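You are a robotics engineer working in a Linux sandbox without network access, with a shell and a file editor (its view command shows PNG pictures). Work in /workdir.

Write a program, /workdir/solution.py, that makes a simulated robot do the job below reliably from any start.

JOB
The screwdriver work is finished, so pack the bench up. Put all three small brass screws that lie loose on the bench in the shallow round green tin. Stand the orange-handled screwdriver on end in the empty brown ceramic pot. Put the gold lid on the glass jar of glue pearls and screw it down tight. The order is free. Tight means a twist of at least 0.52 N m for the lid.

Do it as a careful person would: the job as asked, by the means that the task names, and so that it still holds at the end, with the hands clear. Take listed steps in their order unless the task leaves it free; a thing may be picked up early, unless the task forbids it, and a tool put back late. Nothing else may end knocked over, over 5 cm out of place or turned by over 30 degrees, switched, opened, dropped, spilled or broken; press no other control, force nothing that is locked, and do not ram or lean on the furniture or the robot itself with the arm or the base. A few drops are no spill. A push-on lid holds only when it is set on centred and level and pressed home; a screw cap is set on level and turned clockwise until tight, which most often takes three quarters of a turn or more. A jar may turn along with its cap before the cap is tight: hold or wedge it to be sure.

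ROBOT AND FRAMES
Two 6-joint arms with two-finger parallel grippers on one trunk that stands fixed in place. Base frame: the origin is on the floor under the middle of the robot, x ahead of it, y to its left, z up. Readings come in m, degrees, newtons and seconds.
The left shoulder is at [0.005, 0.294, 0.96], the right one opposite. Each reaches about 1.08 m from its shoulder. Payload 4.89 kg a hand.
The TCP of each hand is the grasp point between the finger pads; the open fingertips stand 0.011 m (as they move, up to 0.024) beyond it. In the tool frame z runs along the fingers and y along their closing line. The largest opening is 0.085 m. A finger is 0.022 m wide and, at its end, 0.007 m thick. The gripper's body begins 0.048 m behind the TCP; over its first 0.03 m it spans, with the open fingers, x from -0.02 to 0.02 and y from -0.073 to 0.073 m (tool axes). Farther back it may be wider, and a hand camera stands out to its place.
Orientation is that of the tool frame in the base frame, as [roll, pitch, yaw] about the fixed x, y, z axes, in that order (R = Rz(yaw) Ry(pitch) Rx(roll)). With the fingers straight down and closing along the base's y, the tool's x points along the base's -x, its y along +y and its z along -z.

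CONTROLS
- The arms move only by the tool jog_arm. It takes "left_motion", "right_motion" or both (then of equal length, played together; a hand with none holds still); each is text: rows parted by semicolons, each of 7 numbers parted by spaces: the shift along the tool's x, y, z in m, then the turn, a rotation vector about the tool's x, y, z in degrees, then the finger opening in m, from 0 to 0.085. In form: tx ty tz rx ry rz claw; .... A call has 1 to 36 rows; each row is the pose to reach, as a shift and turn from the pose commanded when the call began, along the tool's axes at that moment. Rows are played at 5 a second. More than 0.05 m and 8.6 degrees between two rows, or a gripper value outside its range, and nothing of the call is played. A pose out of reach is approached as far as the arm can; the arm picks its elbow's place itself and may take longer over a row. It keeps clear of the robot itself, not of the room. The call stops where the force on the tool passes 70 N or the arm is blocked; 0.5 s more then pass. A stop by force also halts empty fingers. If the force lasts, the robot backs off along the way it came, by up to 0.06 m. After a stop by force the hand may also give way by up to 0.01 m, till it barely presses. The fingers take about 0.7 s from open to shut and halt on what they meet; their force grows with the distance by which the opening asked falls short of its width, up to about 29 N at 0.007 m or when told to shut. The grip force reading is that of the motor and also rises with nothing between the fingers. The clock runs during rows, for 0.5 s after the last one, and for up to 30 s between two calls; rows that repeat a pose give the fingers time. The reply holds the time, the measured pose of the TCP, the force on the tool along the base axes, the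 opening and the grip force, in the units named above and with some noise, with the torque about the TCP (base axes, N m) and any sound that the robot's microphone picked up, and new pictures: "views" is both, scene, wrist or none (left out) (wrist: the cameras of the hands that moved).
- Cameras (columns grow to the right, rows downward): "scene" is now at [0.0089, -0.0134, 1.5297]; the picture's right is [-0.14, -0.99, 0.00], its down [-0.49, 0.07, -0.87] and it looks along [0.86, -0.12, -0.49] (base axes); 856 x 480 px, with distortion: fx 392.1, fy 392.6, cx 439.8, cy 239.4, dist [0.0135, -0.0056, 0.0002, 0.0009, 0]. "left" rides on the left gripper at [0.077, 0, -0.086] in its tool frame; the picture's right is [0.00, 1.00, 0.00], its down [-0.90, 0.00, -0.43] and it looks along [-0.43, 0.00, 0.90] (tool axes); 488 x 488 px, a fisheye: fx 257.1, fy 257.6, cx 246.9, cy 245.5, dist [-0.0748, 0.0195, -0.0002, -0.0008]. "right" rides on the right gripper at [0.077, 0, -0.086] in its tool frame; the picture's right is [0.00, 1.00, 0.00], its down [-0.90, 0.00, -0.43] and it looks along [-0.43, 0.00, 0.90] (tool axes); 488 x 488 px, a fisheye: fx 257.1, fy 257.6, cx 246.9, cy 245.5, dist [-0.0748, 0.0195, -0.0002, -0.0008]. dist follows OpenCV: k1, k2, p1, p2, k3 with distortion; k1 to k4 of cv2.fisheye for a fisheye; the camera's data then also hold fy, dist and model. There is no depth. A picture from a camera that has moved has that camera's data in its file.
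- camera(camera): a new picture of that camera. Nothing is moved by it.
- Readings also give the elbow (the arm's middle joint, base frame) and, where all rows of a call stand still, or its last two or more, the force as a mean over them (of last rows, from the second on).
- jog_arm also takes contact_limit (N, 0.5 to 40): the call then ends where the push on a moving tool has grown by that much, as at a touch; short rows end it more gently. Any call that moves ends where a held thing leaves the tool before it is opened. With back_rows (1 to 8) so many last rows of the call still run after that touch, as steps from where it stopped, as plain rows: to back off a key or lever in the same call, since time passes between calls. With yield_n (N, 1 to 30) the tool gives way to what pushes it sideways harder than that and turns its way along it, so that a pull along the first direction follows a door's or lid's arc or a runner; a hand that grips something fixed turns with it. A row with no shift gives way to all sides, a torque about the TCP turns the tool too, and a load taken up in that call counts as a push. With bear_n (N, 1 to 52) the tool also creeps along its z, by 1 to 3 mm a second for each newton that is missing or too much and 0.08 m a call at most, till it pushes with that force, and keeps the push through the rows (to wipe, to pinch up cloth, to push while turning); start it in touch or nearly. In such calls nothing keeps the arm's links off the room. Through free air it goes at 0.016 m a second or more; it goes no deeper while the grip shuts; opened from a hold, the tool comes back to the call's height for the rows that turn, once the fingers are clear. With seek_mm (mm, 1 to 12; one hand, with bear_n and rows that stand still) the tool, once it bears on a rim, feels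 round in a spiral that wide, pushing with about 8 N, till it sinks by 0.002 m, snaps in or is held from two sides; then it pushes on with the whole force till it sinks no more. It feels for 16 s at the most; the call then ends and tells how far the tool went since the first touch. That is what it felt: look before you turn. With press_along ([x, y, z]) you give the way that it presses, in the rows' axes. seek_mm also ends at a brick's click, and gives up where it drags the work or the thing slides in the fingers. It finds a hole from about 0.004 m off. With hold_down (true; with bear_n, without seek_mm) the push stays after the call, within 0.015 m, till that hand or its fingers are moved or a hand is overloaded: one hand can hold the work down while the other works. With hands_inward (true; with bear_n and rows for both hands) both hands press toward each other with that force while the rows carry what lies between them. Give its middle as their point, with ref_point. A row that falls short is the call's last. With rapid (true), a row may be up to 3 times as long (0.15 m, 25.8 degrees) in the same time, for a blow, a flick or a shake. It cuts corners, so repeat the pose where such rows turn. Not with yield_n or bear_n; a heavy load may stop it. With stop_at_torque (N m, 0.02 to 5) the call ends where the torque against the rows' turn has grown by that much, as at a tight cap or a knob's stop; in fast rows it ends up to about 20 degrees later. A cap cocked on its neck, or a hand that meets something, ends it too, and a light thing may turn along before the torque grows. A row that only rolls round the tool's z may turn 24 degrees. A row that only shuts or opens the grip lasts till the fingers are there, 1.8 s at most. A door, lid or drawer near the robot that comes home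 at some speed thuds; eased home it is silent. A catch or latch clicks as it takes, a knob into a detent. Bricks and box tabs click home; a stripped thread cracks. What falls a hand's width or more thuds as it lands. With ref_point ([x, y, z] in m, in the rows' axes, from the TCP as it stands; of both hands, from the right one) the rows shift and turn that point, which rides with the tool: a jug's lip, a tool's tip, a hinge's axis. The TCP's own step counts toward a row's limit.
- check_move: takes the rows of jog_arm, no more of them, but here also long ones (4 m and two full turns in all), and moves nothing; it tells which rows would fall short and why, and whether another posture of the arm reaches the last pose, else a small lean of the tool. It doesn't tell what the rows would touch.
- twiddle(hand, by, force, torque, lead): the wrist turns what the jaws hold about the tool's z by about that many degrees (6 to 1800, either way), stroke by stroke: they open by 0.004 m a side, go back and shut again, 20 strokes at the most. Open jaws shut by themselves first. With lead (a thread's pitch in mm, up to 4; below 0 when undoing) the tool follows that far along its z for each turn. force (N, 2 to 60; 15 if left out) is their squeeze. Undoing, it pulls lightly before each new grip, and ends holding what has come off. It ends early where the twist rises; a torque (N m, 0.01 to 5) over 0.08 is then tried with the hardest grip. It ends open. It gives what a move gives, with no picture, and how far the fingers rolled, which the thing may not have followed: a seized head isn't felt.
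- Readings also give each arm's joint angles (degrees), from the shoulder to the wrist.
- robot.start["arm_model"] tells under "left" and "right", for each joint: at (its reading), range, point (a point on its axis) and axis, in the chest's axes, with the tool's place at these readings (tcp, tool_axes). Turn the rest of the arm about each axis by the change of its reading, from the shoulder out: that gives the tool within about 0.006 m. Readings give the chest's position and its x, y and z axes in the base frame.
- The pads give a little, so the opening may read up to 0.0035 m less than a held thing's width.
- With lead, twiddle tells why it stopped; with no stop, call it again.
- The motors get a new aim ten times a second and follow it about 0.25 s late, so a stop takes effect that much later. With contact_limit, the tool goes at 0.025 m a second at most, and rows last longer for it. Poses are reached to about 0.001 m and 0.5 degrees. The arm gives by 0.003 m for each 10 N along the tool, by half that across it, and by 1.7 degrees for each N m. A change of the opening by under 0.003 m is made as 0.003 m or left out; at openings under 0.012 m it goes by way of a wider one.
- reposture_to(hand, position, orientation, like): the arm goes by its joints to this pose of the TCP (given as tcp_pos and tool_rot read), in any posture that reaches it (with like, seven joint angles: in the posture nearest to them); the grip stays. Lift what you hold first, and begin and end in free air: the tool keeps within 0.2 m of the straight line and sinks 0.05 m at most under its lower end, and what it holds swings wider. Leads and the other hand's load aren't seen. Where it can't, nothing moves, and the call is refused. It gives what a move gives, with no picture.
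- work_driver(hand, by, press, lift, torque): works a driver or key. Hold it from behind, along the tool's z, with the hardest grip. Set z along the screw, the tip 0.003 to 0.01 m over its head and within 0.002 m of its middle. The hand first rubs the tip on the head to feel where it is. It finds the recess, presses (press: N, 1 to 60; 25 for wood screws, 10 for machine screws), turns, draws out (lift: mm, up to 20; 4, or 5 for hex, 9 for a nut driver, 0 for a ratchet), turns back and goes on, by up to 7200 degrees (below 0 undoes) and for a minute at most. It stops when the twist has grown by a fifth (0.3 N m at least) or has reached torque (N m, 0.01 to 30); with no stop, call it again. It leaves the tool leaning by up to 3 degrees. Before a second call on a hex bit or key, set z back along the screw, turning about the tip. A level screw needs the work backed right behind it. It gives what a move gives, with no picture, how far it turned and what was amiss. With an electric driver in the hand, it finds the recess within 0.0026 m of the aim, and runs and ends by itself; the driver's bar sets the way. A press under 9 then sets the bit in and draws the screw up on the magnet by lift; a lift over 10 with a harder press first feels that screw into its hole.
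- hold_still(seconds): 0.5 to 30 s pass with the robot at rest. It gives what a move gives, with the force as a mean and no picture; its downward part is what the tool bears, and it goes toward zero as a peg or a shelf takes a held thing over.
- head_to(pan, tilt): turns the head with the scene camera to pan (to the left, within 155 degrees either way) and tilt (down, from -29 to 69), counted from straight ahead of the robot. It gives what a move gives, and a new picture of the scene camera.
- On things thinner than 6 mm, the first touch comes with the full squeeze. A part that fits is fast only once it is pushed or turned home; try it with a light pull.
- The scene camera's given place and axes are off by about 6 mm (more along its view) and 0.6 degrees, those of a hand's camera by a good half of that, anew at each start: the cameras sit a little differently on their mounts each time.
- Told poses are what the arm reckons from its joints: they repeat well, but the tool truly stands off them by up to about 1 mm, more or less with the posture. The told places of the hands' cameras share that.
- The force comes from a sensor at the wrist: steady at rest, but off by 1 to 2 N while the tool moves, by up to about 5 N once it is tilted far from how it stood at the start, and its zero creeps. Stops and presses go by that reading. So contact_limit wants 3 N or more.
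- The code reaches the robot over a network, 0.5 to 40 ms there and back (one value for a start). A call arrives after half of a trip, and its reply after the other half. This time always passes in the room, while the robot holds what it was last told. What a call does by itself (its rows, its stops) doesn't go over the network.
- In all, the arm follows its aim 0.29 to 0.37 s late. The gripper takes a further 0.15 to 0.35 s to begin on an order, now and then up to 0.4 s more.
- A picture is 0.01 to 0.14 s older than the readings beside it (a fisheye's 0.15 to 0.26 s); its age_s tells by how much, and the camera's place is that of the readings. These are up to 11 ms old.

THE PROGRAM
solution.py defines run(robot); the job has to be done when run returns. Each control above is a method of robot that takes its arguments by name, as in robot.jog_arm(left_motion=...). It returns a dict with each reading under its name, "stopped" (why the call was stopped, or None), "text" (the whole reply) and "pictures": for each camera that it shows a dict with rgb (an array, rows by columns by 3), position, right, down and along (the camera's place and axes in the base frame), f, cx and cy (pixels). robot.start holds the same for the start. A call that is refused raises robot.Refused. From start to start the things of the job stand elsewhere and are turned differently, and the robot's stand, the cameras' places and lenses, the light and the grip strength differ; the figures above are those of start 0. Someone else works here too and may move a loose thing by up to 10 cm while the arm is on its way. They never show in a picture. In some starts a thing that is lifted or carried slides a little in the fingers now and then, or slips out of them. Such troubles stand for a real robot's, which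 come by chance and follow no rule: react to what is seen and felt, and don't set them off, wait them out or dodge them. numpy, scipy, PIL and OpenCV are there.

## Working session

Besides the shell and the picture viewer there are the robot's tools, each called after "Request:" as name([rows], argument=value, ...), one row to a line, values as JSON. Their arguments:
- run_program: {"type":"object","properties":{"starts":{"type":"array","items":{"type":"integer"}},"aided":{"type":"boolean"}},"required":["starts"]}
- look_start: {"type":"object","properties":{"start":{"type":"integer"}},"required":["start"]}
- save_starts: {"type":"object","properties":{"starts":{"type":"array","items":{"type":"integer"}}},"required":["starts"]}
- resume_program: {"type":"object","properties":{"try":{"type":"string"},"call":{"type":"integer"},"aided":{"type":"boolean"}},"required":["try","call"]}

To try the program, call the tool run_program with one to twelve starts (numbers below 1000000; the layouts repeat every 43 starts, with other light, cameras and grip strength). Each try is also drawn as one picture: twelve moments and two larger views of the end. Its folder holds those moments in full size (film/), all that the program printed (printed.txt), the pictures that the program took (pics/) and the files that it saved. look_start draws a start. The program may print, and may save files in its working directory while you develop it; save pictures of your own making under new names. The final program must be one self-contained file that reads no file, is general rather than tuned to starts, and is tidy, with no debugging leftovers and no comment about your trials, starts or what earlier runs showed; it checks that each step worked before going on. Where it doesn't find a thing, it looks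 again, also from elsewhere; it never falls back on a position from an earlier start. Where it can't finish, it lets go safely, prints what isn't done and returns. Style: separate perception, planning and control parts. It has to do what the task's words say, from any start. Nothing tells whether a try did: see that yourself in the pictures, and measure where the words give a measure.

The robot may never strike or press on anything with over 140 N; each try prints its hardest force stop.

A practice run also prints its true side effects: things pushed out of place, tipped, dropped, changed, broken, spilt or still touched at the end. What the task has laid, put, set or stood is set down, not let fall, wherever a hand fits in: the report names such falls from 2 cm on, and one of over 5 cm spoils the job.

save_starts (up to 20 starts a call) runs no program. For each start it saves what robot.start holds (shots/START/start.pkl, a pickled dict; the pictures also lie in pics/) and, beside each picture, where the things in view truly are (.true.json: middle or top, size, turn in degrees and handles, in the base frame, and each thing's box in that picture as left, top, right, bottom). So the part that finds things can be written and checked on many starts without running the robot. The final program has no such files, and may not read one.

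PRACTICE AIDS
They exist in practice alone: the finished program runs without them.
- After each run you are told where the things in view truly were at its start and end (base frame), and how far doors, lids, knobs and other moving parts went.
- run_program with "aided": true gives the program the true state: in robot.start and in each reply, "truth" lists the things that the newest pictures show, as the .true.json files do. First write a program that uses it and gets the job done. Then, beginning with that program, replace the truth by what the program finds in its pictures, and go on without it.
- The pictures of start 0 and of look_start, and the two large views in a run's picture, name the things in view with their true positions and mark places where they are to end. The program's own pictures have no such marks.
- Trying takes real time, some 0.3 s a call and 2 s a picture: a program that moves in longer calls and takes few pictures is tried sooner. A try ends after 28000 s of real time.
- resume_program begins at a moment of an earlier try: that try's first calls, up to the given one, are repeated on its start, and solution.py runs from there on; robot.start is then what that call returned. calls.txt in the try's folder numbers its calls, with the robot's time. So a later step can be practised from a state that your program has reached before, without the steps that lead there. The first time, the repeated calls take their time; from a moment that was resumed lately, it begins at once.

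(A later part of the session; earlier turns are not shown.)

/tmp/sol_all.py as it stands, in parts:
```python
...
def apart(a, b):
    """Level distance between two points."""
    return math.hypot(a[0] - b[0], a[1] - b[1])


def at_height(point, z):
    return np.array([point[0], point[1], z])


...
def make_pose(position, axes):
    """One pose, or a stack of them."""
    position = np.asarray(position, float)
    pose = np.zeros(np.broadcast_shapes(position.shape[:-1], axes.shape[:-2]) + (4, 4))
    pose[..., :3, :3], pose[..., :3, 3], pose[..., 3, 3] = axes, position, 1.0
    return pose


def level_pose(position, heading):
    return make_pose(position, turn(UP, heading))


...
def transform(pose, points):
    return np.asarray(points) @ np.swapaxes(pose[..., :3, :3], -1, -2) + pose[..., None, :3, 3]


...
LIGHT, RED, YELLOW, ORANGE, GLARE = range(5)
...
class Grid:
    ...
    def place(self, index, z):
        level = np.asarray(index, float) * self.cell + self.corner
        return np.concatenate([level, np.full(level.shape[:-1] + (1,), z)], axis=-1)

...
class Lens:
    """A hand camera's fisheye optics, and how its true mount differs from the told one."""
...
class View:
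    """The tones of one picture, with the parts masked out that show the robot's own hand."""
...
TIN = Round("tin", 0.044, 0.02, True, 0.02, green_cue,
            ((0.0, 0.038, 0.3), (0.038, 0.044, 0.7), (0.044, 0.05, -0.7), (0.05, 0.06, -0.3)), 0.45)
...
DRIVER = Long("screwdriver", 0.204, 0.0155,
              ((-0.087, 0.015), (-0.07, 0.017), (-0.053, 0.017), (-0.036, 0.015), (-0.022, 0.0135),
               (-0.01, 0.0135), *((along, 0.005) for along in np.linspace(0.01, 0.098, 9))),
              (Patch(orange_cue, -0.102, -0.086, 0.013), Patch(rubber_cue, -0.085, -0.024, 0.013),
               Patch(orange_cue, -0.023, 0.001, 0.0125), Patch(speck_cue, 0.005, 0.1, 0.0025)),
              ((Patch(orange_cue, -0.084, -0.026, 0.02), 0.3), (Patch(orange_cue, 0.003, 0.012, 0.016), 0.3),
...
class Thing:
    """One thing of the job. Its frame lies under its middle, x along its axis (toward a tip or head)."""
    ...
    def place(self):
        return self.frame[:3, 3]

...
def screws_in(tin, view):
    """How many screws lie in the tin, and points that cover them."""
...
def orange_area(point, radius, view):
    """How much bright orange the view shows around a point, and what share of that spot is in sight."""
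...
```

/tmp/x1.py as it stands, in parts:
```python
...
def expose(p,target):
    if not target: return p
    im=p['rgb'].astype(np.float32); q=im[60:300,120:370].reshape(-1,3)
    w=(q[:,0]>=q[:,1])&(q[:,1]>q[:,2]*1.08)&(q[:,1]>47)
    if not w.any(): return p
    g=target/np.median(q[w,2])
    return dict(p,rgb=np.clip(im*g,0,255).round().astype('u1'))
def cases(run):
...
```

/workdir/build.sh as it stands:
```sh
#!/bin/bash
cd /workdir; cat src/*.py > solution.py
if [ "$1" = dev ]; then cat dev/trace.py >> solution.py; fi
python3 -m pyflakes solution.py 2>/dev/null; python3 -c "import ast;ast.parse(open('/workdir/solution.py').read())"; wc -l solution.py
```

View /workdir/dev/v.png

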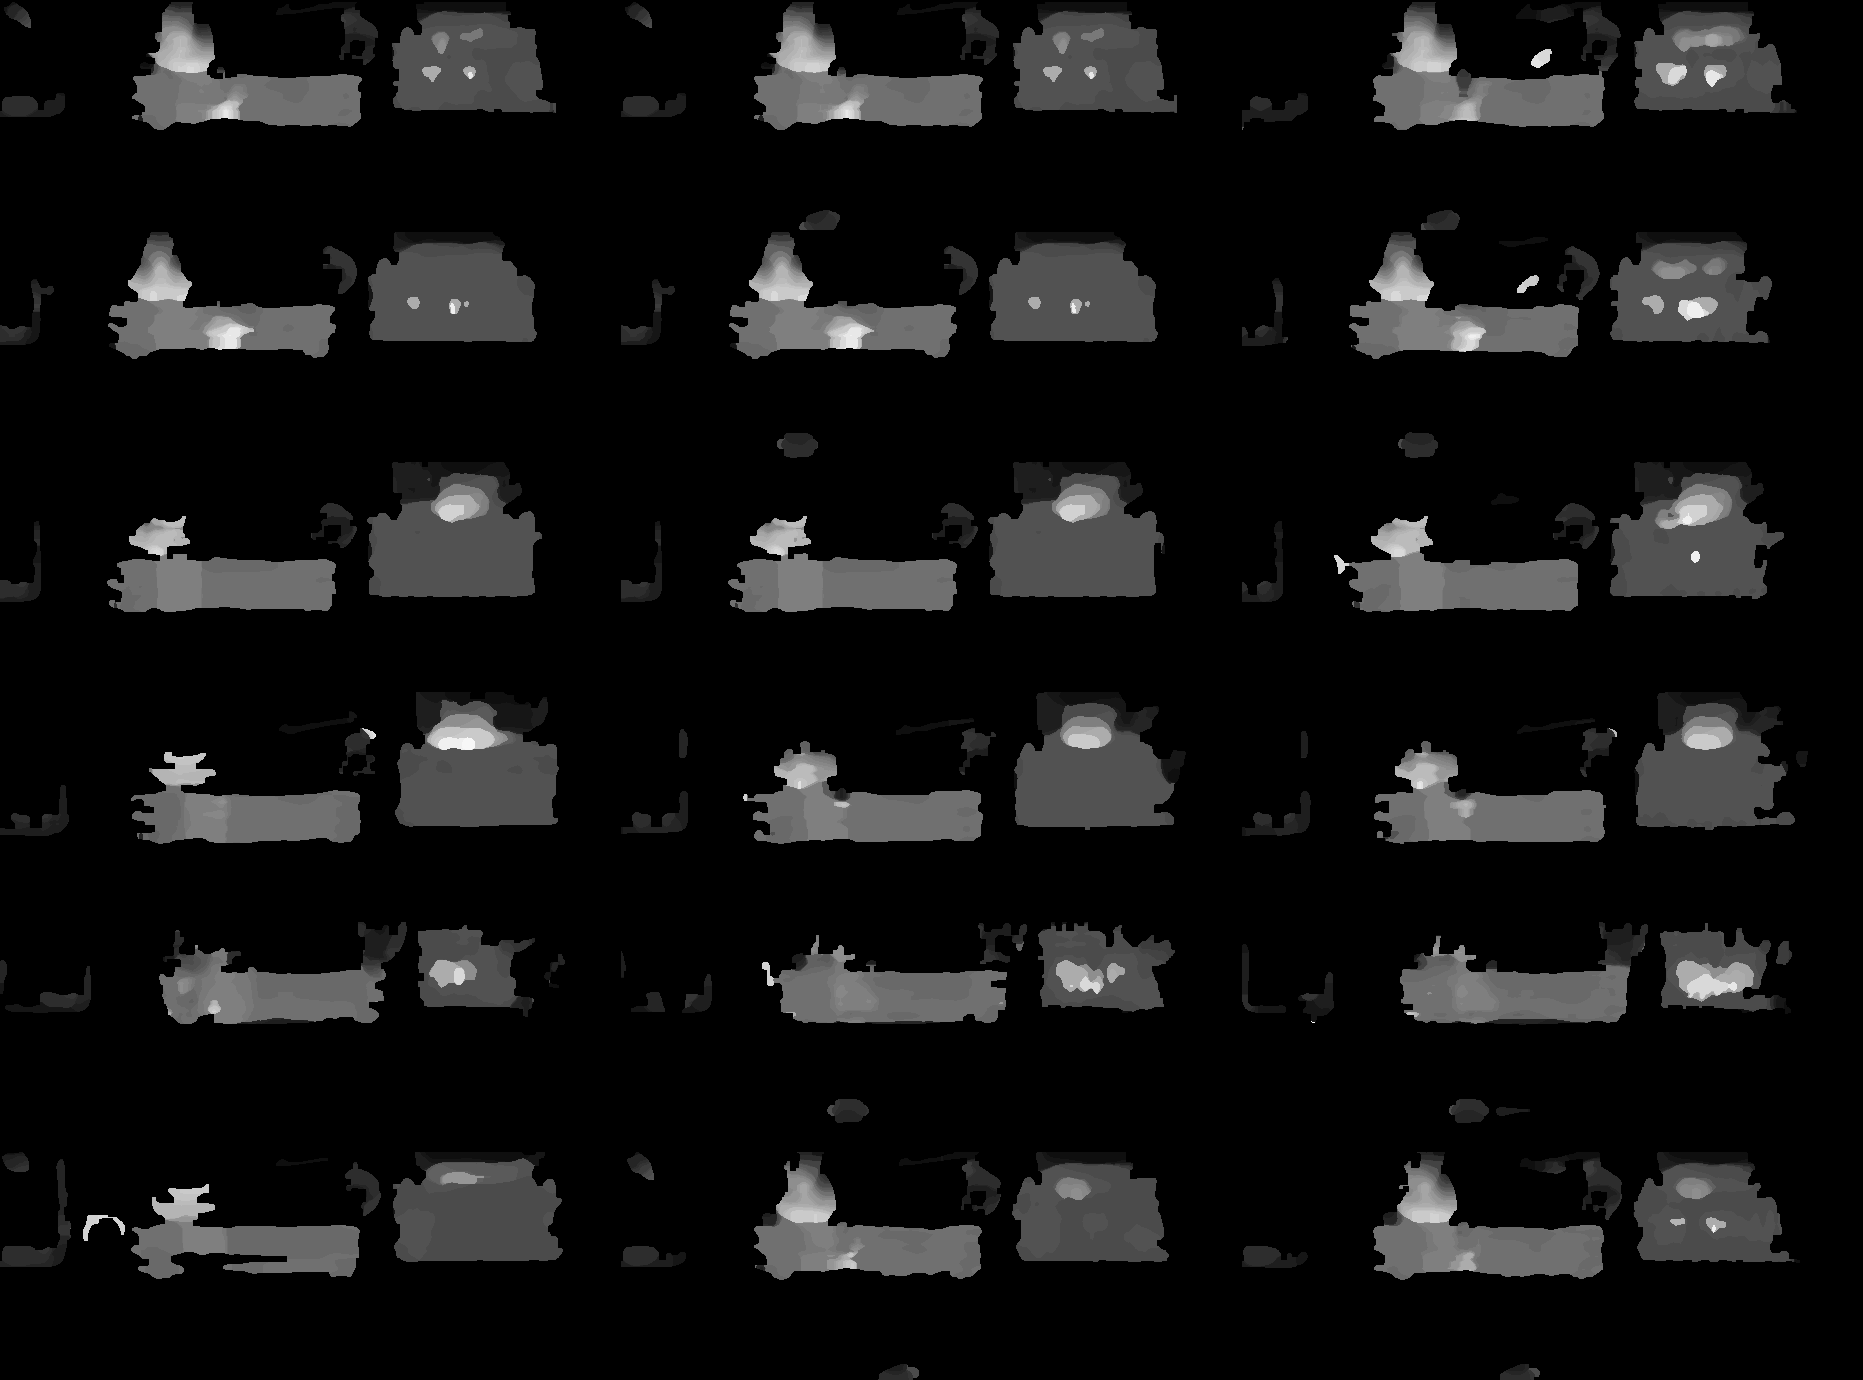

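```bash
cd /workdir; cat > /tmp/x8.py <<'E'
import sys; A=sys.argv[1:]; sys.argv=['x']
exec(open('/tmp/x1.py').read().split("if __name__")[0])
res=defaultdict(list); T=(0,170,205)
for run in A:
    run=os.path.basename(run); D,cs=cases(run); txt=open(f'/workdir/runs/{run}/trace.txt').read()
    def views(pic):
        n,side,r,R=D['log'][pic]; p=r['pictures'][side]; L=Lens(p); L.mount=D['mounts'][side]
        return [View(expose(p,t),L,R[side+'_width']) for t in T]
    for m in re.finditer(r'TIN count (\d) area (\d+) pic (\d+)',txt):
        pic=int(m[3]); place=[c[2] for c in cs if c[0]==pic and c[1]=='tin']
        if not place: continue
        for t,v in zip(T,views(pic)):
            c,pts=screws_in(Thing(TIN,level_pose(place[0],0)),v); res['tin%s'%m[1],t].append(len(pts)*1.25)
            if c!=int(m[1]): print('COUNT',run,pic,t,c,m[1],len(pts)*1.25)
    for m in re.finditer(r'LOAD screwdriver pic (\d+).*\n(?:[^\n]*\n){0,3}?  ORANGE butt (\d+)',txt):
        pic=int(m[1]); n,side,r,R=D['log'][pic]
        pose=make_pose(R[side+'_tcp_pos'],Rotation.from_euler('xyz',R[side+'_tool_rot'],degrees=True).as_matrix())
        for t,v in zip(T,views(pic)):
            res['butt%d'%(int(m[2])>120),t].append(orange_area(transform(pose@R['load'][1],[[-0.093,0,DRIVER.axis_height]])[0],0.014,v)[0]*1e6)
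    for pic in list(range(0,len(D['log']),5))+[len(D['log'])-1]:
        n,side,r,R=D['log'][pic]; tr={t['name']:t for t in r['truth']}
        if 'brush jar' not in tr or 'load' in R: continue
        pot=np.array(tr['brush jar']['centre']); full='cross screwdriver' in tr and apart(tr['cross screwdriver']['centre'],pot)<0.03
        if apart(r['pictures'][side]['position'],pot)>0.2: continue
        for t,v in zip(T,views(pic)):
            a,s=orange_area(at_height(pot,0.935+0.098),0.03,v)
            if s>0.8: res['collar%d'%full,t].append(a*1e6)
for k,v in sorted(res.items()): print(k,len(v),np.percentile(v,[0,5,50,95,100]).round())
E
OMP_NUM_THREADS=1 timeout 550 python3 /tmp/x8.py runs/030_* > /tmp/a.txt & OMP_NUM_THREADS=1 timeout 550 python3 /tmp/x8.py runs/031_* >/tmp/b.txt; wait; paste /tmp/a.txt /tmp/b.txt
```

```text
COUNT 030_start57 25 205 3 2 412.5	COUNT 031_start43 21 205 4 3 587.5
COUNT 030_start57 28 205 5 3 670.0	COUNT 031_start48 22 170 3 4 477.5
COUNT 030_start69 15 205 3 2 405.0	COUNT 031_start50 37 205 4 3 518.75
COUNT 030_start69 18 205 5 3 681.25	COUNT 031_start53 18 205 3 2 367.5
('butt0', 0) 12 [0. 0. 0. 0. 0.]	COUNT 031_start61 35 205 4 3 612.5
('butt0', 170) 12 [0. 0. 0. 0. 0.]	COUNT 031_start67 32 205 3 2 375.0
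('butt0', 205) 12 [0. 0. 0. 0. 0.]	COUNT 031_start67 35 170 3 4 486.25
('butt1', 0) 12 [295. 302. 336. 356. 368.]	('butt0', 0) 10 [0. 0. 0. 0. 0.]
('butt1', 170) 12 [300. 304. 334. 357. 366.]	('butt0', 170) 10 [0. 0. 0. 1. 2.]
('butt1', 205) 12 [291. 292. 333. 364. 366.]	('butt0', 205) 10 [ 0.  0.  0.  9. 15.]
('collar0', 0) 11 [ 0.  0.  0. 19. 31.]	('butt1', 0) 11 [272. 281. 325. 348. 360.]
('collar0', 170) 11 [ 0.  0.  2. 35. 44.]	('butt1', 170) 11 [270. 277. 321. 345. 350.]
('collar0', 205) 11 [ 0.  0. 23. 78. 80.]	('butt1', 205) 11 [186. 215. 295. 337. 338.]
('collar1', 0) 14 [307. 327. 373. 576. 873.]	('collar0', 0) 28 [  0.   0.   0.   1. 134.]
('collar1', 170) 14 [ 273.  297.  795. 1481. 1481.]	('collar0', 170) 28 [  0.   0.   0.  32. 121.]
('collar1', 205) 14 [194. 210. 370. 573. 634.]	('collar0', 205) 28 [  0.   0.   0.  80. 121.]
('tin0', 0) 12 [0. 0. 0. 0. 0.]	('collar1', 0) 12 [290. 290. 406. 510. 510.]
('tin0', 170) 12 [0. 0. 0. 0. 0.]	('collar1', 170) 12 [ 204.  301.  586. 1325. 1414.]
('tin0', 205) 12 [0. 0. 0. 0. 0.]	('collar1', 205) 12 [ 300.  307.  496. 1025. 1038.]
('tin1', 0) 15 [112. 116. 125. 140. 142.]	('tin0', 0) 12 [0. 0. 0. 0. 0.]
('tin1', 170) 15 [104. 106. 118. 136. 140.]	('tin0', 170) 12 [0. 0. 0. 0. 0.]
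('tin1', 205) 15 [104. 108. 120. 192. 201.]	('tin0', 205) 12 [0. 0. 0. 0. 0.]
('tin2', 0) 12 [238. 244. 265. 292. 294.]	('tin1', 0) 15 [116. 122. 134. 146. 152.]
('tin2', 170) 12 [219. 229. 244. 277. 279.]	('tin1', 170) 15 [112. 116. 128. 146. 154.]
('tin2', 205) 12 [235. 235. 249. 408. 412.]	('tin1', 205) 15 [109. 114. 150. 174. 185.]
('tin3', 0) 12 [374. 379. 434. 457. 459.]	('tin2', 0) 13 [250. 252. 272. 294. 298.]
('tin3', 170) 12 [344. 347. 408. 433. 434.]	('tin2', 170) 13 [234. 234. 260. 283. 285.]
('tin3', 205) 12 [345. 371. 422. 675. 681.]	('tin2', 205) 13 [229. 231. 288. 370. 375.]
	('tin3', 0) 10 [411. 412. 438. 468. 474.]
	('tin3', 170) 10 [378. 380. 416. 453. 454.]
	('tin3', 205) 10 [378. 379. 431. 601. 612.]
	('tin4', 0) 2 [491. 492. 502. 511. 512.]
	('tin4', 170) 2 [478. 478. 482. 486. 486.]
	('tin4', 205) 2 [568. 570. 592. 614. 616.]
```

```bash
cd /workdir; awk 'length>120{print FILENAME": "FNR}' src/*.py; ./build.sh dev; cat dev/fault.py >> solution.py; python3 -c "import ast;ast.parse(open('solution.py').read())"; rm -rf /tmp/src_032; cp -r src /tmp/src_032
```

```text
2158 solution.py
```

Request:
run_program(starts=[66,50,59,145,151,150,112,91,142,147,139,138], aided=true)

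```text
start 66: the program ran to its end; ended at 471 s after 188 calls; force stops 0; side effects: none; picture: runs/035_start66/film.png
truly, at the start (base frame, m): spare capstan middle [0.755, -0.345, 0.94], turned -147.0 degrees; green tin middle [0.802, -0.416, 0.945], turned 93.0 degrees; spare capstan middle [0.664, -0.218, 0.94], turned 157.0 degrees; cross screwdriver middle [0.617, 0.002, 0.95], turned 90.0 degrees; brush jar middle [0.78, 0.057, 0.977], turned 66.0 degrees; jar of glue pearls middle [0.63, 0.261, 0.989], turned 122.0 degrees
truly, at the end (base frame, m): spare capstan middle [0.815, -0.403, 0.944], turned -152.0 degrees; green tin middle [0.801, -0.416, 0.945], turned 93.0 degrees; spare capstan middle [0.794, -0.429, 0.944], turned 62.0 degrees; cross screwdriver middle [0.793, 0.06, 1.041], turned 12.0 degrees; brush jar middle [0.78, 0.057, 0.977], turned 65.0 degrees; jar of glue pearls middle [0.629, 0.26, 0.989], turned 123.0 degrees
truly, parts that move: glue pot switch turns from -14 (shut) to 14 (open) degrees: -14 at the start, -14 to -14 on the way, -14 at the end; kitchen scale tare button slides from 0 (shut) to 2 (open) mm: -0 at the start, -0 to -0 on the way, -0 at the end; jacket thermometer needle turns from 0 (shut) to 270 (open) degrees: 0 at the start, 0 to 0 on the way, 0 at the end
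armed []
calls 188 time 470.9 cpu 82

start 50: the program ran to its end; ended at 879 s after 297 calls; force stops 0; side effects: none; picture: runs/035_start50/film.png
truly, at the start (base frame, m): spare capstan middle [0.779, -0.361, 0.94], turned 177.0 degrees; green tin middle [0.898, -0.501, 0.945], turned -4.0 degrees; spare capstan middle [0.805, -0.472, 0.94], turned 63.0 degrees; spare capstan middle [0.808, -0.111, 0.94], turned 68.0 degrees; cross screwdriver middle [0.76, 0.01, 0.95], turned -90.0 degrees; brush jar middle [0.78, -0.236, 0.977], turned 82.0 degrees; jar of glue pearls middle [0.844, 0.055, 0.989], turned -6.0 degrees
truly, at the end (base frame, m): green tin middle [0.898, -0.501, 0.945], turned -4.0 degrees; cross screwdriver middle [0.764, -0.221, 1.04], turned 137.0 degrees; brush jar middle [0.78, -0.236, 0.977], turned 83.0 degrees; jar of glue pearls middle [0.843, 0.054, 0.989], turned 0.0 degrees
truly, parts that move: glue pot switch turns from -14 (shut) to 14 (open) degrees: -14 at the start, -14 to -14 on the way, -14 at the end; kitchen scale tare button slides from 0 (shut) to 2 (open) mm: -0 at the start, -0 to -0 on the way, -0 at the end; jacket thermometer needle turns from 0 (shut) to 270 (open) degrees: 0 at the start, 0 to 0 on the way, 0 at the end
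armed ['takeoff']
FAULT takeoff at call 130
Trouble: there is no way to set the lid down there.
Trouble: the fingers shut to 0.0000 m, which is not the jar.
calls 297 time 878.7 cpu 169

start 59: the program ran to its end; ended at 919 s after 324 calls; force stops 0; side effects: none; picture: runs/035_start59/film.png
truly, at the start (base frame, m): spare capstan middle [0.838, 0.01, 0.94], turned 12.0 degrees; green tin middle [0.828, -0.293, 0.945], turned -7.0 degrees; spare capstan middle [0.655, -0.341, 0.94], turned 31.0 degrees; spare capstan middle [0.652, 0.147, 0.94], turned 78.0 degrees; cross screwdriver middle [0.71, 0.11, 0.95], turned -90.0 degrees; brush jar middle [0.786, 0.097, 0.977], turned -68.0 degrees; jar of glue pearls middle [0.79, 0.192, 0.989], turned 90.0 degrees
truly, at the end (base frame, m): spare capstan middle [0.845, -0.29, 0.944], turned -161.0 degrees; green tin middle [0.828, -0.293, 0.945], turned -7.0 degrees; spare capstan middle [0.82, -0.276, 0.942], turned -97.0 degrees; spare capstan middle [0.815, -0.301, 0.944], turned 20.0 degrees; cross screwdriver middle [0.789, 0.112, 1.041], turned 74.0 degrees; brush jar middle [0.786, 0.097, 0.977], turned -68.0 degrees; jar of glue pearls middle [0.79, 0.191, 0.989], turned 93.0 degrees
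truly, parts that move: glue pot switch turns from -14 (shut) to 14 (open) degrees: -14 at the start, -14 to -14 on the way, -14 at the end; kitchen scale tare button slides from 0 (shut) to 2 (open) mm: -0 at the start, -0 to -0 on the way, -0 at the end; jacket thermometer needle turns from 0 (shut) to 270 (open) degrees: 0 at the start, 0 to 0 on the way, 0 at the end
armed ['hold', 'missed']
FAULT hold at call 148
Trouble: forced.
Trouble: the jar was not found.
FAULT missed at call 275
Trouble: the screwdriver has missed the pot.
calls 324 time 918.9 cpu 209

start 145: the program ran to its end; ended at 1096 s after 366 calls; force stops 0; side effects: none; picture: runs/035_start145/film.png
truly, at the start (base frame, m): green tin middle [0.828, -0.293, 0.945], turned -7.0 degrees; spare capstan middle [0.655, -0.341, 0.94], turned 31.0 degrees; spare capstan middle [0.652, 0.147, 0.94], turned 78.0 degrees; cross screwdriver middle [0.71, 0.11, 0.95], turned -90.0 degrees; brush jar middle [0.786, 0.097, 0.977], turned -68.0 degrees; jar of glue pearls middle [0.79, 0.192, 0.989], turned 90.0 degrees; lid middle [0.77, 0.3, 0.942], turned -90.0 degrees
truly, at the end (base frame, m): green tin middle [0.829, -0.293, 0.945], turned -7.0 degrees; cross screwdriver middle [0.783, 0.113, 1.039], turned 97.0 degrees; brush jar middle [0.786, 0.097, 0.977], turned -68.0 degrees; jar of glue pearls middle [0.789, 0.19, 0.989], turned 94.0 degrees
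truly, parts that move: glue pot switch turns from -14 (shut) to 14 (open) degrees: -14 at the start, -14 to -14 on the way, -14 at the end; kitchen scale tare button slides from 0 (shut) to 2 (open) mm: -0 at the start, -0 to -0 on the way, -0 at the end; jacket thermometer needle turns from 0 (shut) to 270 (open) degrees: 0 at the start, 0 to 0 on the way, 0 at the end; liner thermometer needle turns from 0 (shut) to 270 (open) degrees: 0 at the start, 0 to 0 on the way, 0 at the end
armed ['hold', 'missed']
Trouble: the screw slipped in the fingers.
Trouble: the screw does not show where it was expected.
FAULT hold at call 219
Trouble: forced.
FAULT missed at call 317
Trouble: the screwdriver has missed the pot.
calls 366 time 1096.4 cpu 284

start 151: the program ran to its end; ended at 742 s after 265 calls; force stops 0; side effects: none; picture: runs/035_start151/film.png
truly, at the start (base frame, m): spare capstan middle [0.663, 0.041, 0.94], turned -155.0 degrees; green tin middle [0.777, -0.402, 0.945], turned -21.0 degrees; cross screwdriver middle [0.68, -0.097, 0.95], turned -122.0 degrees; brush jar middle [0.829, 0.113, 0.977], turned -70.0 degrees; jar of glue pearls middle [0.836, 0.346, 0.989], turned -30.0 degrees
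truly, at the end (base frame, m): green tin middle [0.773, -0.402, 0.945], turned -21.0 degrees; cross screwdriver middle [0.817, 0.129, 1.04], turned 131.0 degrees; brush jar middle [0.83, 0.114, 0.977], turned -71.0 degrees; jar of glue pearls middle [0.838, 0.347, 0.989], turned -20.0 degrees
truly, parts that move: glue pot switch turns from -14 (shut) to 14 (open) degrees: -14 at the start, -14 to -14 on the way, -14 at the end; kitchen scale tare button slides from 0 (shut) to 2 (open) mm: -0 at the start, -0 to -0 on the way, -0 at the end; jacket thermometer needle turns from 0 (shut) to 270 (open) degrees: 0 at the start, 0 to 0 on the way, 0 at the end; liner thermometer needle turns from 0 (shut) to 270 (open) degrees: 0 at the start, 0 to 0 on the way, 0 at the end
armed []
Trouble: the screw slipped in the fingers.
Trouble: the jar slipped in the fingers.
calls 265 time 741.9 cpu 173

start 150: the program ran to its end; ended at 479 s after 193 calls; force stops 0; side effects: none; picture: runs/035_start150/film.png
truly, at the start (base frame, m): green tin middle [0.808, -0.366, 0.945], turned 152.0 degrees; spare capstan middle [0.657, -0.155, 0.94], turned -176.0 degrees; cross screwdriver middle [0.73, 0.01, 0.95], turned 87.0 degrees; brush jar middle [0.828, -0.115, 0.977], turned -140.0 degrees; jar of glue pearls middle [0.812, 0.104, 0.989], turned -22.0 degrees; lid middle [0.77, 0.25, 0.942], turned -90.0 degrees
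truly, at the end (base frame, m): green tin middle [0.808, -0.366, 0.945], turned 152.0 degrees; cross screwdriver middle [0.826, -0.122, 1.04], turned -114.0 degrees; brush jar middle [0.828, -0.115, 0.977], turned -140.0 degrees; jar of glue pearls middle [0.811, 0.107, 0.989], turned -22.0 degrees
truly, parts that move: kitchen scale tare button slides from 0 (shut) to 2 (open) mm: -0 at the start, -0 to -0 on the way, -0 at the end; glue pot switch turns from -14 (shut) to 14 (open) degrees: -14 at the start, -14 to -14 on the way, -14 at the end; jacket thermometer needle turns from 0 (shut) to 270 (open) degrees: 0 at the start, 0 to 0 on the way, 0 at the end
armed []
calls 193 time 479.0 cpu 81

start 112: the program ran to its end; ended at 715 s after 259 calls; force stops 0; side effects: none; picture: runs/035_start112/film.png
truly, at the start (base frame, m): spare capstan middle [0.756, -0.138, 0.94], turned 174.0 degrees; green tin middle [0.887, -0.348, 0.945], turned -11.0 degrees; spare capstan middle [0.84, -0.132, 0.94], turned 27.0 degrees; spare capstan middle [0.724, -0.29, 0.94], turned 36.0 degrees; cross screwdriver middle [0.804, 0.123, 0.95], turned -13.0 degrees; brush jar middle [0.865, -0.053, 0.977], turned -121.0 degrees; jar of glue pearls middle [0.894, 0.347, 0.989], turned -83.0 degrees; lid middle [0.82, 0.25, 0.942], turned -90.0 degrees
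truly, at the end (base frame, m): spare capstan middle [0.883, -0.366, 0.944], turned 79.0 degrees; green tin middle [0.886, -0.349, 0.945], turned -11.0 degrees; cross screwdriver middle [0.864, -0.047, 1.04], turned 106.0 degrees; brush jar middle [0.865, -0.053, 0.977], turned -120.0 degrees; jar of glue pearls middle [0.894, 0.348, 0.989], turned -83.0 degrees
truly, parts that move: glue pot switch turns from -14 (shut) to 14 (open) degrees: -14 at the start, -14 to -14 on the way, -14 at the end; kitchen scale tare button slides from 0 (shut) to 2 (open) mm: -0 at the start, -0 to -0 on the way, -0 at the end; jacket thermometer needle turns from 0 (shut) to 270 (open) degrees: 0 at the start, 0 to 0 on the way, 0 at the end
armed []
Trouble: the screw does not show where it was expected.
calls 259 time 715.0 cpu 152

start 91: the program ran to its end; ended at 657 s after 257 calls; force stops 0; side effects: none; picture: runs/035_start91/film.png
truly, at the start (base frame, m): spare capstan middle [0.66, -0.267, 0.94], turned 178.0 degrees; green tin middle [0.771, -0.483, 0.945], turned 100.0 degrees; cross screwdriver middle [0.674, 0.063, 0.95], turned 68.0 degrees; brush jar middle [0.825, -0.094, 0.977], turned 23.0 degrees; jar of glue pearls middle [0.802, 0.029, 0.989], turned 53.0 degrees
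truly, at the end (base frame, m): green tin middle [0.768, -0.488, 0.945], turned 100.0 degrees; spare capstan middle [0.779, -0.474, 0.941], turned -126.0 degrees; cross screwdriver middle [0.812, -0.11, 1.04], turned -128.0 degrees; brush jar middle [0.825, -0.094, 0.977], turned 24.0 degrees; jar of glue pearls middle [0.803, 0.028, 0.989], turned 52.0 degrees
truly, parts that move: kitchen scale tare button slides from 0 (shut) to 2 (open) mm: -0 at the start, -0 to -0 on the way, -0 at the end; glue pot switch turns from -14 (shut) to 14 (open) degrees: -14 at the start, -14 to -14 on the way, -14 at the end; jacket thermometer needle turns from 0 (shut) to 270 (open) degrees: 0 at the start, 0 to 0 on the way, 0 at the end
armed []
Trouble: the screw does not show where it was expected.
calls 257 time 656.9 cpu 123

start 142: the program ran to its end; ended at 702 s after 248 calls; force stops 0; side effects: none; picture: runs/035_start142/film.png
truly, at the start (base frame, m): green tin middle [0.739, -0.489, 0.945], turned 177.0 degrees; cross screwdriver middle [0.68, 0.054, 0.95], turned -97.0 degrees; brush jar middle [0.812, -0.221, 0.977], turned 37.0 degrees; jar of glue pearls middle [0.84, 0.338, 0.989], turned -174.0 degrees; lid middle [0.77, 0.25, 0.942], turned -90.0 degrees
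truly, at the end (base frame, m): green tin middle [0.739, -0.489, 0.945], turned 177.0 degrees; spare capstan middle [0.759, -0.489, 0.944], turned 176.0 degrees; cross screwdriver middle [0.813, -0.205, 1.04], turned 82.0 degrees; brush jar middle [0.812, -0.222, 0.977], turned 36.0 degrees; jar of glue pearls middle [0.839, 0.337, 0.989], turned 180.0 degrees
truly, parts that move: glue pot switch turns from -14 (shut) to 14 (open) degrees: -14 at the start, -14 to -14 on the way, -14 at the end; kitchen scale tare button slides from 0 (shut) to 2 (open) mm: -0 at the start, -0 to -0 on the way, -0 at the end; liner thermometer needle turns from 0 (shut) to 270 (open) degrees: 0 at the start, 0 to 0 on the way, 0 at the end; jacket thermometer needle turns from 0 (shut) to 270 (open) degrees: 0 at the start, 0 to 0 on the way, 0 at the end
armed []
Trouble: the screw slipped in the fingers.
calls 248 time 702.1 cpu 153

start 147: the program ran to its end; ended at 1111 s after 392 calls; force stops 0; side effects: none; picture: runs/035_start147/film.png
truly, at the start (base frame, m): green tin middle [0.872, -0.534, 0.945], turned 76.0 degrees; cross screwdriver middle [0.699, 0.036, 0.95], turned -94.0 degrees; brush jar middle [0.889, -0.24, 0.977], turned 6.0 degrees; jar of glue pearls middle [0.858, 0.017, 0.989], turned 111.0 degrees
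truly, at the end (base frame, m): green tin middle [0.872, -0.534, 0.945], turned 76.0 degrees; cross screwdriver middle [0.9, -0.251, 1.039], turned -45.0 degrees; brush jar middle [0.889, -0.24, 0.977], turned 6.0 degrees; jar of glue pearls middle [0.857, 0.016, 0.989], turned 114.0 degrees
truly, parts that move: glue pot switch turns from -14 (shut) to 14 (open) degrees: -14 at the start, -14 to -14 on the way, -14 at the end; kitchen scale tare button slides from 0 (shut) to 2 (open) mm: -0 at the start, -0 to -0 on the way, -0 at the end; liner thermometer needle turns from 0 (shut) to 270 (open) degrees: 0 at the start, 0 to 0 on the way, 0 at the end; jacket thermometer needle turns from 0 (shut) to 270 (open) degrees: 0 at the start, 0 to 0 on the way, 0 at the end
armed ['droplid', 'loose']
FAULT droplid at call 99
Trouble: forced drop.
FAULT loose at call 167
Trouble: the lid does not get tight.
Trouble: the lid does not run in its thread.
calls 392 time 1111.2 cpu 201

start 139: the program ran to its end; ended at 745 s after 280 calls; force stops 0; side effects: none; picture: runs/035_start139/film.png
truly, at the start (base frame, m): green tin middle [0.764, -0.442, 0.945], turned -167.0 degrees; cross screwdriver middle [0.656, -0.049, 0.95], turned 81.0 degrees; brush jar middle [0.822, -0.163, 0.977], turned 82.0 degrees; jar of glue pearls middle [0.763, 0.333, 0.989], turned -165.0 degrees
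truly, at the end (base frame, m): green tin middle [0.764, -0.443, 0.945], turned -167.0 degrees; cross screwdriver middle [0.793, -0.114, 1.04], turned -135.0 degrees; brush jar middle [0.796, -0.112, 0.977], turned 85.0 degrees; jar of glue pearls middle [0.762, 0.334, 0.989], turned -165.0 degrees
truly, parts that move: glue pot switch turns from -14 (shut) to 14 (open) degrees: -14 at the start, -14 to -14 on the way, -14 at the end; kitchen scale tare button slides from 0 (shut) to 2 (open) mm: -0 at the start, -0 to -0 on the way, -0 at the end; jacket thermometer needle turns from 0 (shut) to 270 (open) degrees: 0 at the start, 0 to 0 on the way, 0 at the end
armed ['seat', 'jarlower']
Trouble: the pot has been moved.
FAULT seat at call 126
Trouble: forced.
calls 280 time 744.9 cpu 171

start 138: the program ran to its end; ended at 474 s after 183 calls; force stops 0; side effects: none; picture: runs/035_start138/film.png
truly, at the start (base frame, m): spare capstan middle [0.767, -0.254, 0.94], turned -113.0 degrees; green tin middle [0.702, -0.348, 0.945], turned -114.0 degrees; spare capstan middle [0.643, -0.258, 0.94], turned 86.0 degrees; cross screwdriver middle [0.71, 0.06, 0.95], turned -90.0 degrees; brush jar middle [0.798, 0.029, 0.977], turned -33.0 degrees; jar of glue pearls middle [0.777, 0.144, 0.989], turned -177.0 degrees
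truly, at the end (base frame, m): spare capstan middle [0.718, -0.336, 0.942], turned -106.0 degrees; green tin middle [0.702, -0.348, 0.945], turned -114.0 degrees; spare capstan middle [0.698, -0.365, 0.944], turned 81.0 degrees; spare capstan middle [0.704, -0.33, 0.944], turned -99.0 degrees; cross screwdriver middle [0.792, 0.028, 1.04], turned -176.0 degrees; brush jar middle [0.798, 0.029, 0.977], turned -34.0 degrees; jar of glue pearls middle [0.777, 0.145, 0.989], turned -178.0 degrees
truly, parts that move: glue pot switch turns from -14 (shut) to 14 (open) degrees: -14 at the start, -14 to -14 on the way, -14 at the end; kitchen scale tare button slides from 0 (shut) to 2 (open) mm: -0 at the start, -0 to -0 on the way, -0 at the end; liner thermometer needle turns from 0 (shut) to 270 (open) degrees: 0 at the start, 0 to 0 on the way, 0 at the end; jacket thermometer needle turns from 0 (shut) to 270 (open) degrees: 0 at the start, 0 to 0 on the way, 0 at the end
armed []
calls 183 time 474.1 cpu 84
```

```bash
cd /workdir; cat dev/brief.py; python3 dev/brief.py 035 | cut -c1-260
```

```text
import sys,glob,re
for d in sorted(glob.glob(f'/workdir/runs/{sys.argv[1]}*'),key=lambda d:int(d.split('start')[-1])):
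    print('==',d.split('/')[-1]); last=''; out=[]; pic=''; call=''
    for l in open(d+'/trace.txt'):
        l=l.rstrip()
        m=re.match(r'    (\d+) ',l)
        if m: call=m.group(1)
        if 'camera' in l: pic=l.split()[-1]
        if l.startswith('!!'):
            msg=l.split(' ',2)[2]
            if not last.startswith('!!') : out.append(f'\n  !! call {call} pic {pic}: '+msg[:330]+'\n  ')
        elif l.startswith('  LOAD'):
            v=[abs(float(x)) for x in re.search(r'\[(.*)\]',l).group(1).split()]
            if max(v)>(6 if 'driver' in l else 2.5) or ('driver' not in l and 'screw' not in l and int(l.split()[-1])>1): out.append(l.strip().replace('true-expected in tool mm','')+';')
        elif l.startswith('  TIN'): out.append('tin%s/%s;'%(l.split()[2],l.split()[4]))
        elif l.startswith('  ->') and last.startswith('transfer') and 'cost' in l:
            if float(l.split()[-1])>1.5: out.append('%s %s c%s;'%(last.split()[1][-6:],' '.join(l.split()[5:8]).rstrip(')'),l.split()[-1]))
        elif l.startswith('  ->') and last.startswith('relocate'):
            m=re.search(r'fit ([\d.]+)(?: err \((\S+) (\S+)\))?',l); e=max(abs(float(m.group(2))),abs(float(m.group(3)))) if m.group(2) else 0
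            if e>(6 if 'driver' in l else 3) or float(m.group(1))<0.55: out.append('%s p%s fit%s e%d;'%(l.split()[1],pic,m.group(1),e))
        elif l.startswith('  ->') and re.fullmatch(r'  -> [\d.]+',l): out.append('twist %.2f;'%float(l.split()[-1]))
        elif l.startswith('  ORANGE'): out.append('%s%s;'%(l.split()[1][0],l.split()[2]))
        elif ' bh (' in l: out.append('seat%s;'%l.split()[8][2:])
        elif l.startswith('pick jar'): out.append('move jar;')
        last=l
    g=[int(x) for x in re.findall(r' g(\d+) Tz',open(d+'/trace.txt').read())]
    print('  '+' '.join(out),'grip',max(g,default=0))
== 035_start50
  tin0/0; LOAD screw pic 14  [ 3. -1. -2.] tilt 2; tin1/128; tin2/262; screw h61 l0 r0 c1.7; tin3/452; jar h60 l18 r0 c5.3; move jar; jar h60 l18 r0 c5.3; jar h60 l18 r0 c5.1; lid h50 l24 r0 c9.1; lid h40 l24 r0 c9.1; LOAD lid pic 25  [ 3. -1. -2.] tilt 0; sea
  !! call 130 pic 26: takeoff takeoff
   jar p27 fit0.62 e4; 
  !! call 148 pic 27: the lid does not run in its thread
   
  !! call 152 pic 27: there is no way to set the lid down there
   
  !! call 185 pic 40: the jar does not show where it was expected {'screw': [([0.908, -0.487, 0.944], 27), ([0.88, -0.496, 0.942], 98), ([0.888, -0.515, 0.944], 45)], 'tin': [([0.898, -0.501, 0.945], 0)], 'screwdriver': [([0.76, 0.01, 0.95], 0)], 'pot': [([0.7
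   jar p41 fit0.38 e321; move jar; 
  !! call 190 pic 42: the jar does not show where it was expected {'screw': [([0.908, -0.487, 0.944], 27), ([0.88, -0.496, 0.942], 98), ([0.888, -0.515, 0.944], 45)], 'tin': [([0.898, -0.501, 0.945], 0)], 'screwdriver': [([0.76, 0.01, 0.95], 0)], 'pot': [([0.7
   
  !! call 192 pic 43: the jar does not show where it was expected {'screw': [([0.908, -0.487, 0.944], 27), ([0.88, -0.496, 0.942], 98), ([0.888, -0.515, 0.944], 45)], 'tin': [([0.898, -0.501, 0.945], 0)], 'screwdriver': [([0.76, 0.01, 0.95], 0)], 'pot': [([0.7
   jar p44 fit0.39 e323; 
  !! call 199 pic 44: the fingers shut to 0.0000 m, which is not the jar
   twist 0.72; move jar; jar h60 l18 r0 c5.3; jar h60 l18 r0 c5.1; b296; b0; c484; grip 34
== 035_start59
  tin0/0; tin1/129; tin2/288; tin3/436; move jar; seat1285; seat1202; 
  !! call 148 pic 26: hold hold
   
  !! call 150 pic 26: forced
   
  !! call 179 pic 38: the jar was not found
   twist 0.74; move jar; 
  !! call 250 pic 54: the jar does not show where it was expected {'screw': [([0.845, -0.29, 0.944], 9), ([0.82, -0.276, 0.942], 115), ([0.815, -0.301, 0.944], 27)], 'tin': [([0.828, -0.293, 0.945], 0)], 'screwdriver': [([0.71, 0.11, 0.95], 0)], 'pot': [([0.78
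   driver h-81 l-23 r22 c3.8; driver h-83 l-23 r22 c3.3; b330; b0; 
  !! call 275 pic 59: missed missed
   
  !! call 276 pic 59: the screwdriver has missed the pot
   c0; c0; c0; c0; c0; c0; c0; c0; c0; c0; c0; c0; driver h-80 l-23 r22 c3.8; driver h-83 l-23 r22 c3.4; b330; b0; c419; grip 32
== 035_start66
  tin0/0; tin1/134; tin2/291; tin3/460; seat1294; seat1220; twist 0.73; b333; pot p29 fit0.93 e4; b0; c263; grip 34
== 035_start91
  tin0/0; screw p13 fit0.94 e28; 
  !! call 33 pic 14: the screw does not show where it was expected {'screw': [([0.66, -0.267, 0.94], 0), ([0.944, -0.264, 0.94], 0), ([0.727, -0.311, 0.937], 132)], 'tin': [([0.771, -0.483, 0.945], 0)], 'screwdriver': [([0.674, 0.063, 0.95], 0)], 'pot': [([0.8
   
  !! call 35 pic 15: the screw does not show where it was expected {'screw': [([0.66, -0.267, 0.94], 0), ([0.727, -0.311, 0.937], 132)], 'tin': [([0.771, -0.483, 0.945], 0)], 'screwdriver': [([0.674, 0.063, 0.95], 0)], 'pot': [([0.825, -0.094, 0.977], 0)], 'ja
   
  !! call 37 pic 16: the screw does not show where it was expected {'screw': [([0.66, -0.267, 0.94], 0), ([0.944, -0.264, 0.94], 0), ([0.727, -0.311, 0.937], 132)], 'tin': [([0.771, -0.483, 0.945], 0)], 'screwdriver': [([0.674, 0.063, 0.95], 0)], 'pot': [([0.8
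   
  !! call 39 pic 17: the screw does not show where it was expected {'screw': [([0.66, -0.267, 0.94], 0), ([0.944, -0.264, 0.94], 0), ([0.727, -0.311, 0.937], 132)], 'tin': [([0.771, -0.483, 0.945], 0)], 'screwdriver': [([0.674, 0.063, 0.95], 0)], 'pot': [([0.8
   tin0/0; tin1/131; tin2/286; screw h-91 l0 r5 c3.8; 
  !! call 107 pic 38: the screw does not show where it was expected {'screw': [([0.761, -0.498, 0.944], 9), ([0.944, -0.264, 0.94], 0), ([0.78, -0.469, 0.941], 132)], 'tin': [([0.77, -0.483, 0.945], 0)], 'screwdriver': [([0.674, 0.063, 0.95], 0)], 'pot': [([0.
   screw p39 fit0.45 e1; screw h-89 l0 r5 c3.8; LOAD screw pic 40  [ 1. -5. -0.] tilt 70; tin4/492; move jar; seat1235; seat1232; twist 0.72; move jar; 
  !! call 228 pic 48: the jar does not show where it was expected {'screw': [([0.759, -0.503, 0.944], 9), ([0.756, -0.481, 0.943], 62), ([0.779, -0.474, 0.941], 132)], 'tin': [([0.768, -0.488, 0.945], 0)], 'screwdriver': [([0.674, 0.063, 0.95], 0)], 'pot': [([
   b355; b0; c431; grip 26
== 035_start112
  tin0/0; screw p13 fit0.84 e38; 
  !! call 33 pic 14: the screw does not show where it was expected {'screw': [([0.81, -0.098, 0.94], 9), ([0.84, -0.132, 0.94], 0), ([0.724, -0.29, 0.94], 0)], 'tin': [([0.887, -0.348, 0.945], 0)], 'screwdriver': [([0.804, 0.123, 0.95], 0)], 'pot': [([0.865, -
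   
  !! call 35 pic 15: the screw does not show where it was expected {'screw': [([0.81, -0.098, 0.94], 9), ([0.84, -0.132, 0.94], 0), ([0.724, -0.29, 0.94], 0)], 'tin': [([0.887, -0.348, 0.945], 0)], 'screwdriver': [([0.804, 0.123, 0.95], 0)], 'pot': [([0.865, -
   
  !! call 37 pic 16: the screw does not show where it was expected {'screw': [([0.81, -0.098, 0.94], 9), ([0.84, -0.132, 0.94], 0), ([0.724, -0.29, 0.94], 0)], 'tin': [([0.887, -0.348, 0.945], 0)], 'screwdriver': [([0.804, 0.123, 0.95], 0)], 'pot': [([0.865, -
   
  !! call 39 pic 17: the screw does not show where it was expected {'screw': [([0.81, -0.098, 0.94], 9), ([0.84, -0.132, 0.94], 0), ([0.724, -0.29, 0.94], 0)], 'tin': [([0.887, -0.348, 0.945], 0)], 'screwdriver': [([0.804, 0.123, 0.95], 0)], 'pot': [([0.865, -
   tin0/0; tin1/140; tin2/308; screw h-127 l-8 r0 c1.7; tin3/490; move jar; seat1293; seat1215; twist 0.73; move jar; 
  !! call 232 pic 47: no hand can take the screwdriver where it belongs
   driver h85 l-14 r-21 c4.4; driver h83 l-19 r-21 c3.7; driver h-130 l-25 r11 c2.0; driver h-12 l0 r0 c4.8; driver h-14 l0 r0 c4.5; b304; b0; c447; grip 30
== 035_start138
  tin0/0; tin1/140; LOAD screw pic 17  [ 3.  0. -2.] tilt 4; tin2/271; screw h-123 l0 r0 c1.7; screw h-123 l0 r0 c1.6; LOAD screw pic 20  [ 4. -1. -2.] tilt 0; tin3/419; LOAD lid pic 24  [ 3.  0. -0.] tilt 0; seat1200; twist 0.73; driver h-85 l-25 r11 c1.8; b3
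== 035_start139
  tin0/0; 
  !! call 31 pic 13: the pot has been moved
   tin0/0; tin1/132; tin2/281; screw h77 l-8 r-5 c4.5; screw h82 l0 r-5 c3.2; tin3/449; 
  !! call 126 pic 38: seat seat
   
  !! call 127 pic 38: forced
   seat1293; seat1292; seat1206; jar p55 fit0.49 e2; twist 0.79; b318; b0; c414; grip 31
== 035_start142
  tin0/0; tin1/118; tin2/236; screw h139 l-24 r-5 c3.6; screw h141 l-24 r-5 c3.3; screw h161 l-24 r0 c3.9; screw h161 l-24 r0 c3.8; 
  !! call 89 pic 20: the screw slipped in the fingers
   tin2/254; screw h158 l0 r0 c1.7; tin3/414; move jar; seat1289; twist 0.77; move jar; b303; b0; c399; grip 38
== 035_start145
  tin0/0; 
  !! call 41 pic 13: the screw slipped in the fingers
   tin0/0; tin1/134; LOAD screw pic 31  [ 3.  1. -1.] tilt 24; tin2/289; screw h-149 l0 r0 c1.8; screw h-147 l16 r0 c1.8; 
  !! call 116 pic 34: the screw does not show where it was expected {'screw': [([0.838, -0.306, 0.942], 115), ([0.744, -0.344, 0.94], 45), ([0.817, -0.281, 0.944], 27)], 'tin': [([0.829, -0.293, 0.945], 0)], 'screwdriver': [([0.71, 0.11, 0.95], 0)], 'pot': [([
   
  !! call 118 pic 35: the screw does not show where it was expected {'screw': [([0.838, -0.306, 0.942], 115), ([0.744, -0.344, 0.94], 45), ([0.817, -0.281, 0.944], 27)], 'tin': [([0.829, -0.293, 0.945], 0)], 'screwdriver': [([0.71, 0.11, 0.95], 0)], 'pot': [([
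   
  !! call 120 pic 36: the screw does not show where it was expected {'screw': [([0.838, -0.306, 0.942], 115), ([0.744, -0.344, 0.94], 45), ([0.817, -0.281, 0.944], 27)], 'tin': [([0.829, -0.293, 0.945], 0)], 'screwdriver': [([0.71, 0.11, 0.95], 0)], 'pot': [([
   
  !! call 122 pic 37: the screw does not show where it was expected {'screw': [([0.838, -0.306, 0.942], 115), ([0.744, -0.344, 0.94], 45), ([0.817, -0.281, 0.944], 27)], 'tin': [([0.829, -0.293, 0.945], 0)], 'screwdriver': [([0.71, 0.11, 0.95], 0)], 'pot': [([
   tin2/279; screw h28 l0 r0 c1.7; LOAD screw pic 52  [ 4. -2. -2.] tilt 45; tin3/430; move jar; seat1200; 
  !! call 219 pic 58: hold hold
   
  !! call 221 pic 58: forced
   twist 0.74; move jar; driver h-82 l-23 r22 c3.7; driver h-85 l-23 r22 c3.5; b346; b0; 
  !! call 317 pic 78: missed missed
   
  !! call 318 pic 78: the screwdriver has missed the pot
   c0; c0; c0; c0; c0; c38; c0; c0; c0; c0; c27; c0; driver h-81 l-28 r23 c4.4; driver h-85 l-28 r23 c4.1; b318; b0; c462; grip 37
== 035_start147
  tin0/0; tin1/128; tin2/241; tin3/434; jar h-30 l12 r0 c2.5; jar h-30 l12 r0 c2.5; move jar; jar h-30 l12 r0 c2.5; jar h-30 l12 r0 c2.3; 
  !! call 99 pic 24: droplid droplid
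   
  !! call 102 pic 24: forced drop
   lid h-80 l12 r0 c3.6; lid h-80 l12 r0 c3.2; seat1205; 
  !! call 167 pic 40: loose loose
   
  !! call 192 pic 41: the lid does not get tight
   
  !! call 194 pic 41: the lid does not get tight
   
  !! call 240 pic 56: the lid does not run in its thread
   
  !! call 248 pic 56: the lid does not run in its thread
   seat1282; seat1204; twist 0.72; move jar; jar h-40 l12 r0 c2.5; jar h-40 l12 r0 c2.3; b325; b0; c285; grip 30
== 035_start150
  tin0/0; screw h57 l8 r0 c2.3; screw h59 l8 r0 c2.0; LOAD screw pic 14  [ 5.  3. -1.] tilt 27; tin1/148; tin2/291; tin3/465; jar p24 fit0.48 e2; seat1301; seat1218; twist 0.73; b330; b0; c418; grip 35
== 035_start151
  tin0/0; screw h33 l32 r0 c1.8; 
  !! call 43 pic 13: the screw slipped in the fingers
   tin0/0; LOAD screw pic 28  [-3.  0. -2.] tilt 1; tin1/112; LOAD screw pic 31  [-3.  1. -1.] tilt 44; tin2/258; screw h24 l0 r0 c1.6; tin3/409; move jar; 
  !! call 139 pic 37: the jar slipped in the fingers
   lid h60 l6 r0 c3.2; lid h70 l12 r0 c3.0; LOAD lid pic 52  [ 3. -0. -2.] tilt 0; seat1205; twist 0.73; move jar; screwdriver p57 fit0.71 e7; LOAD screwdriver pic 58  [-7.  1. -3.] tilt 90; b305; b0; c957; grip 28
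```

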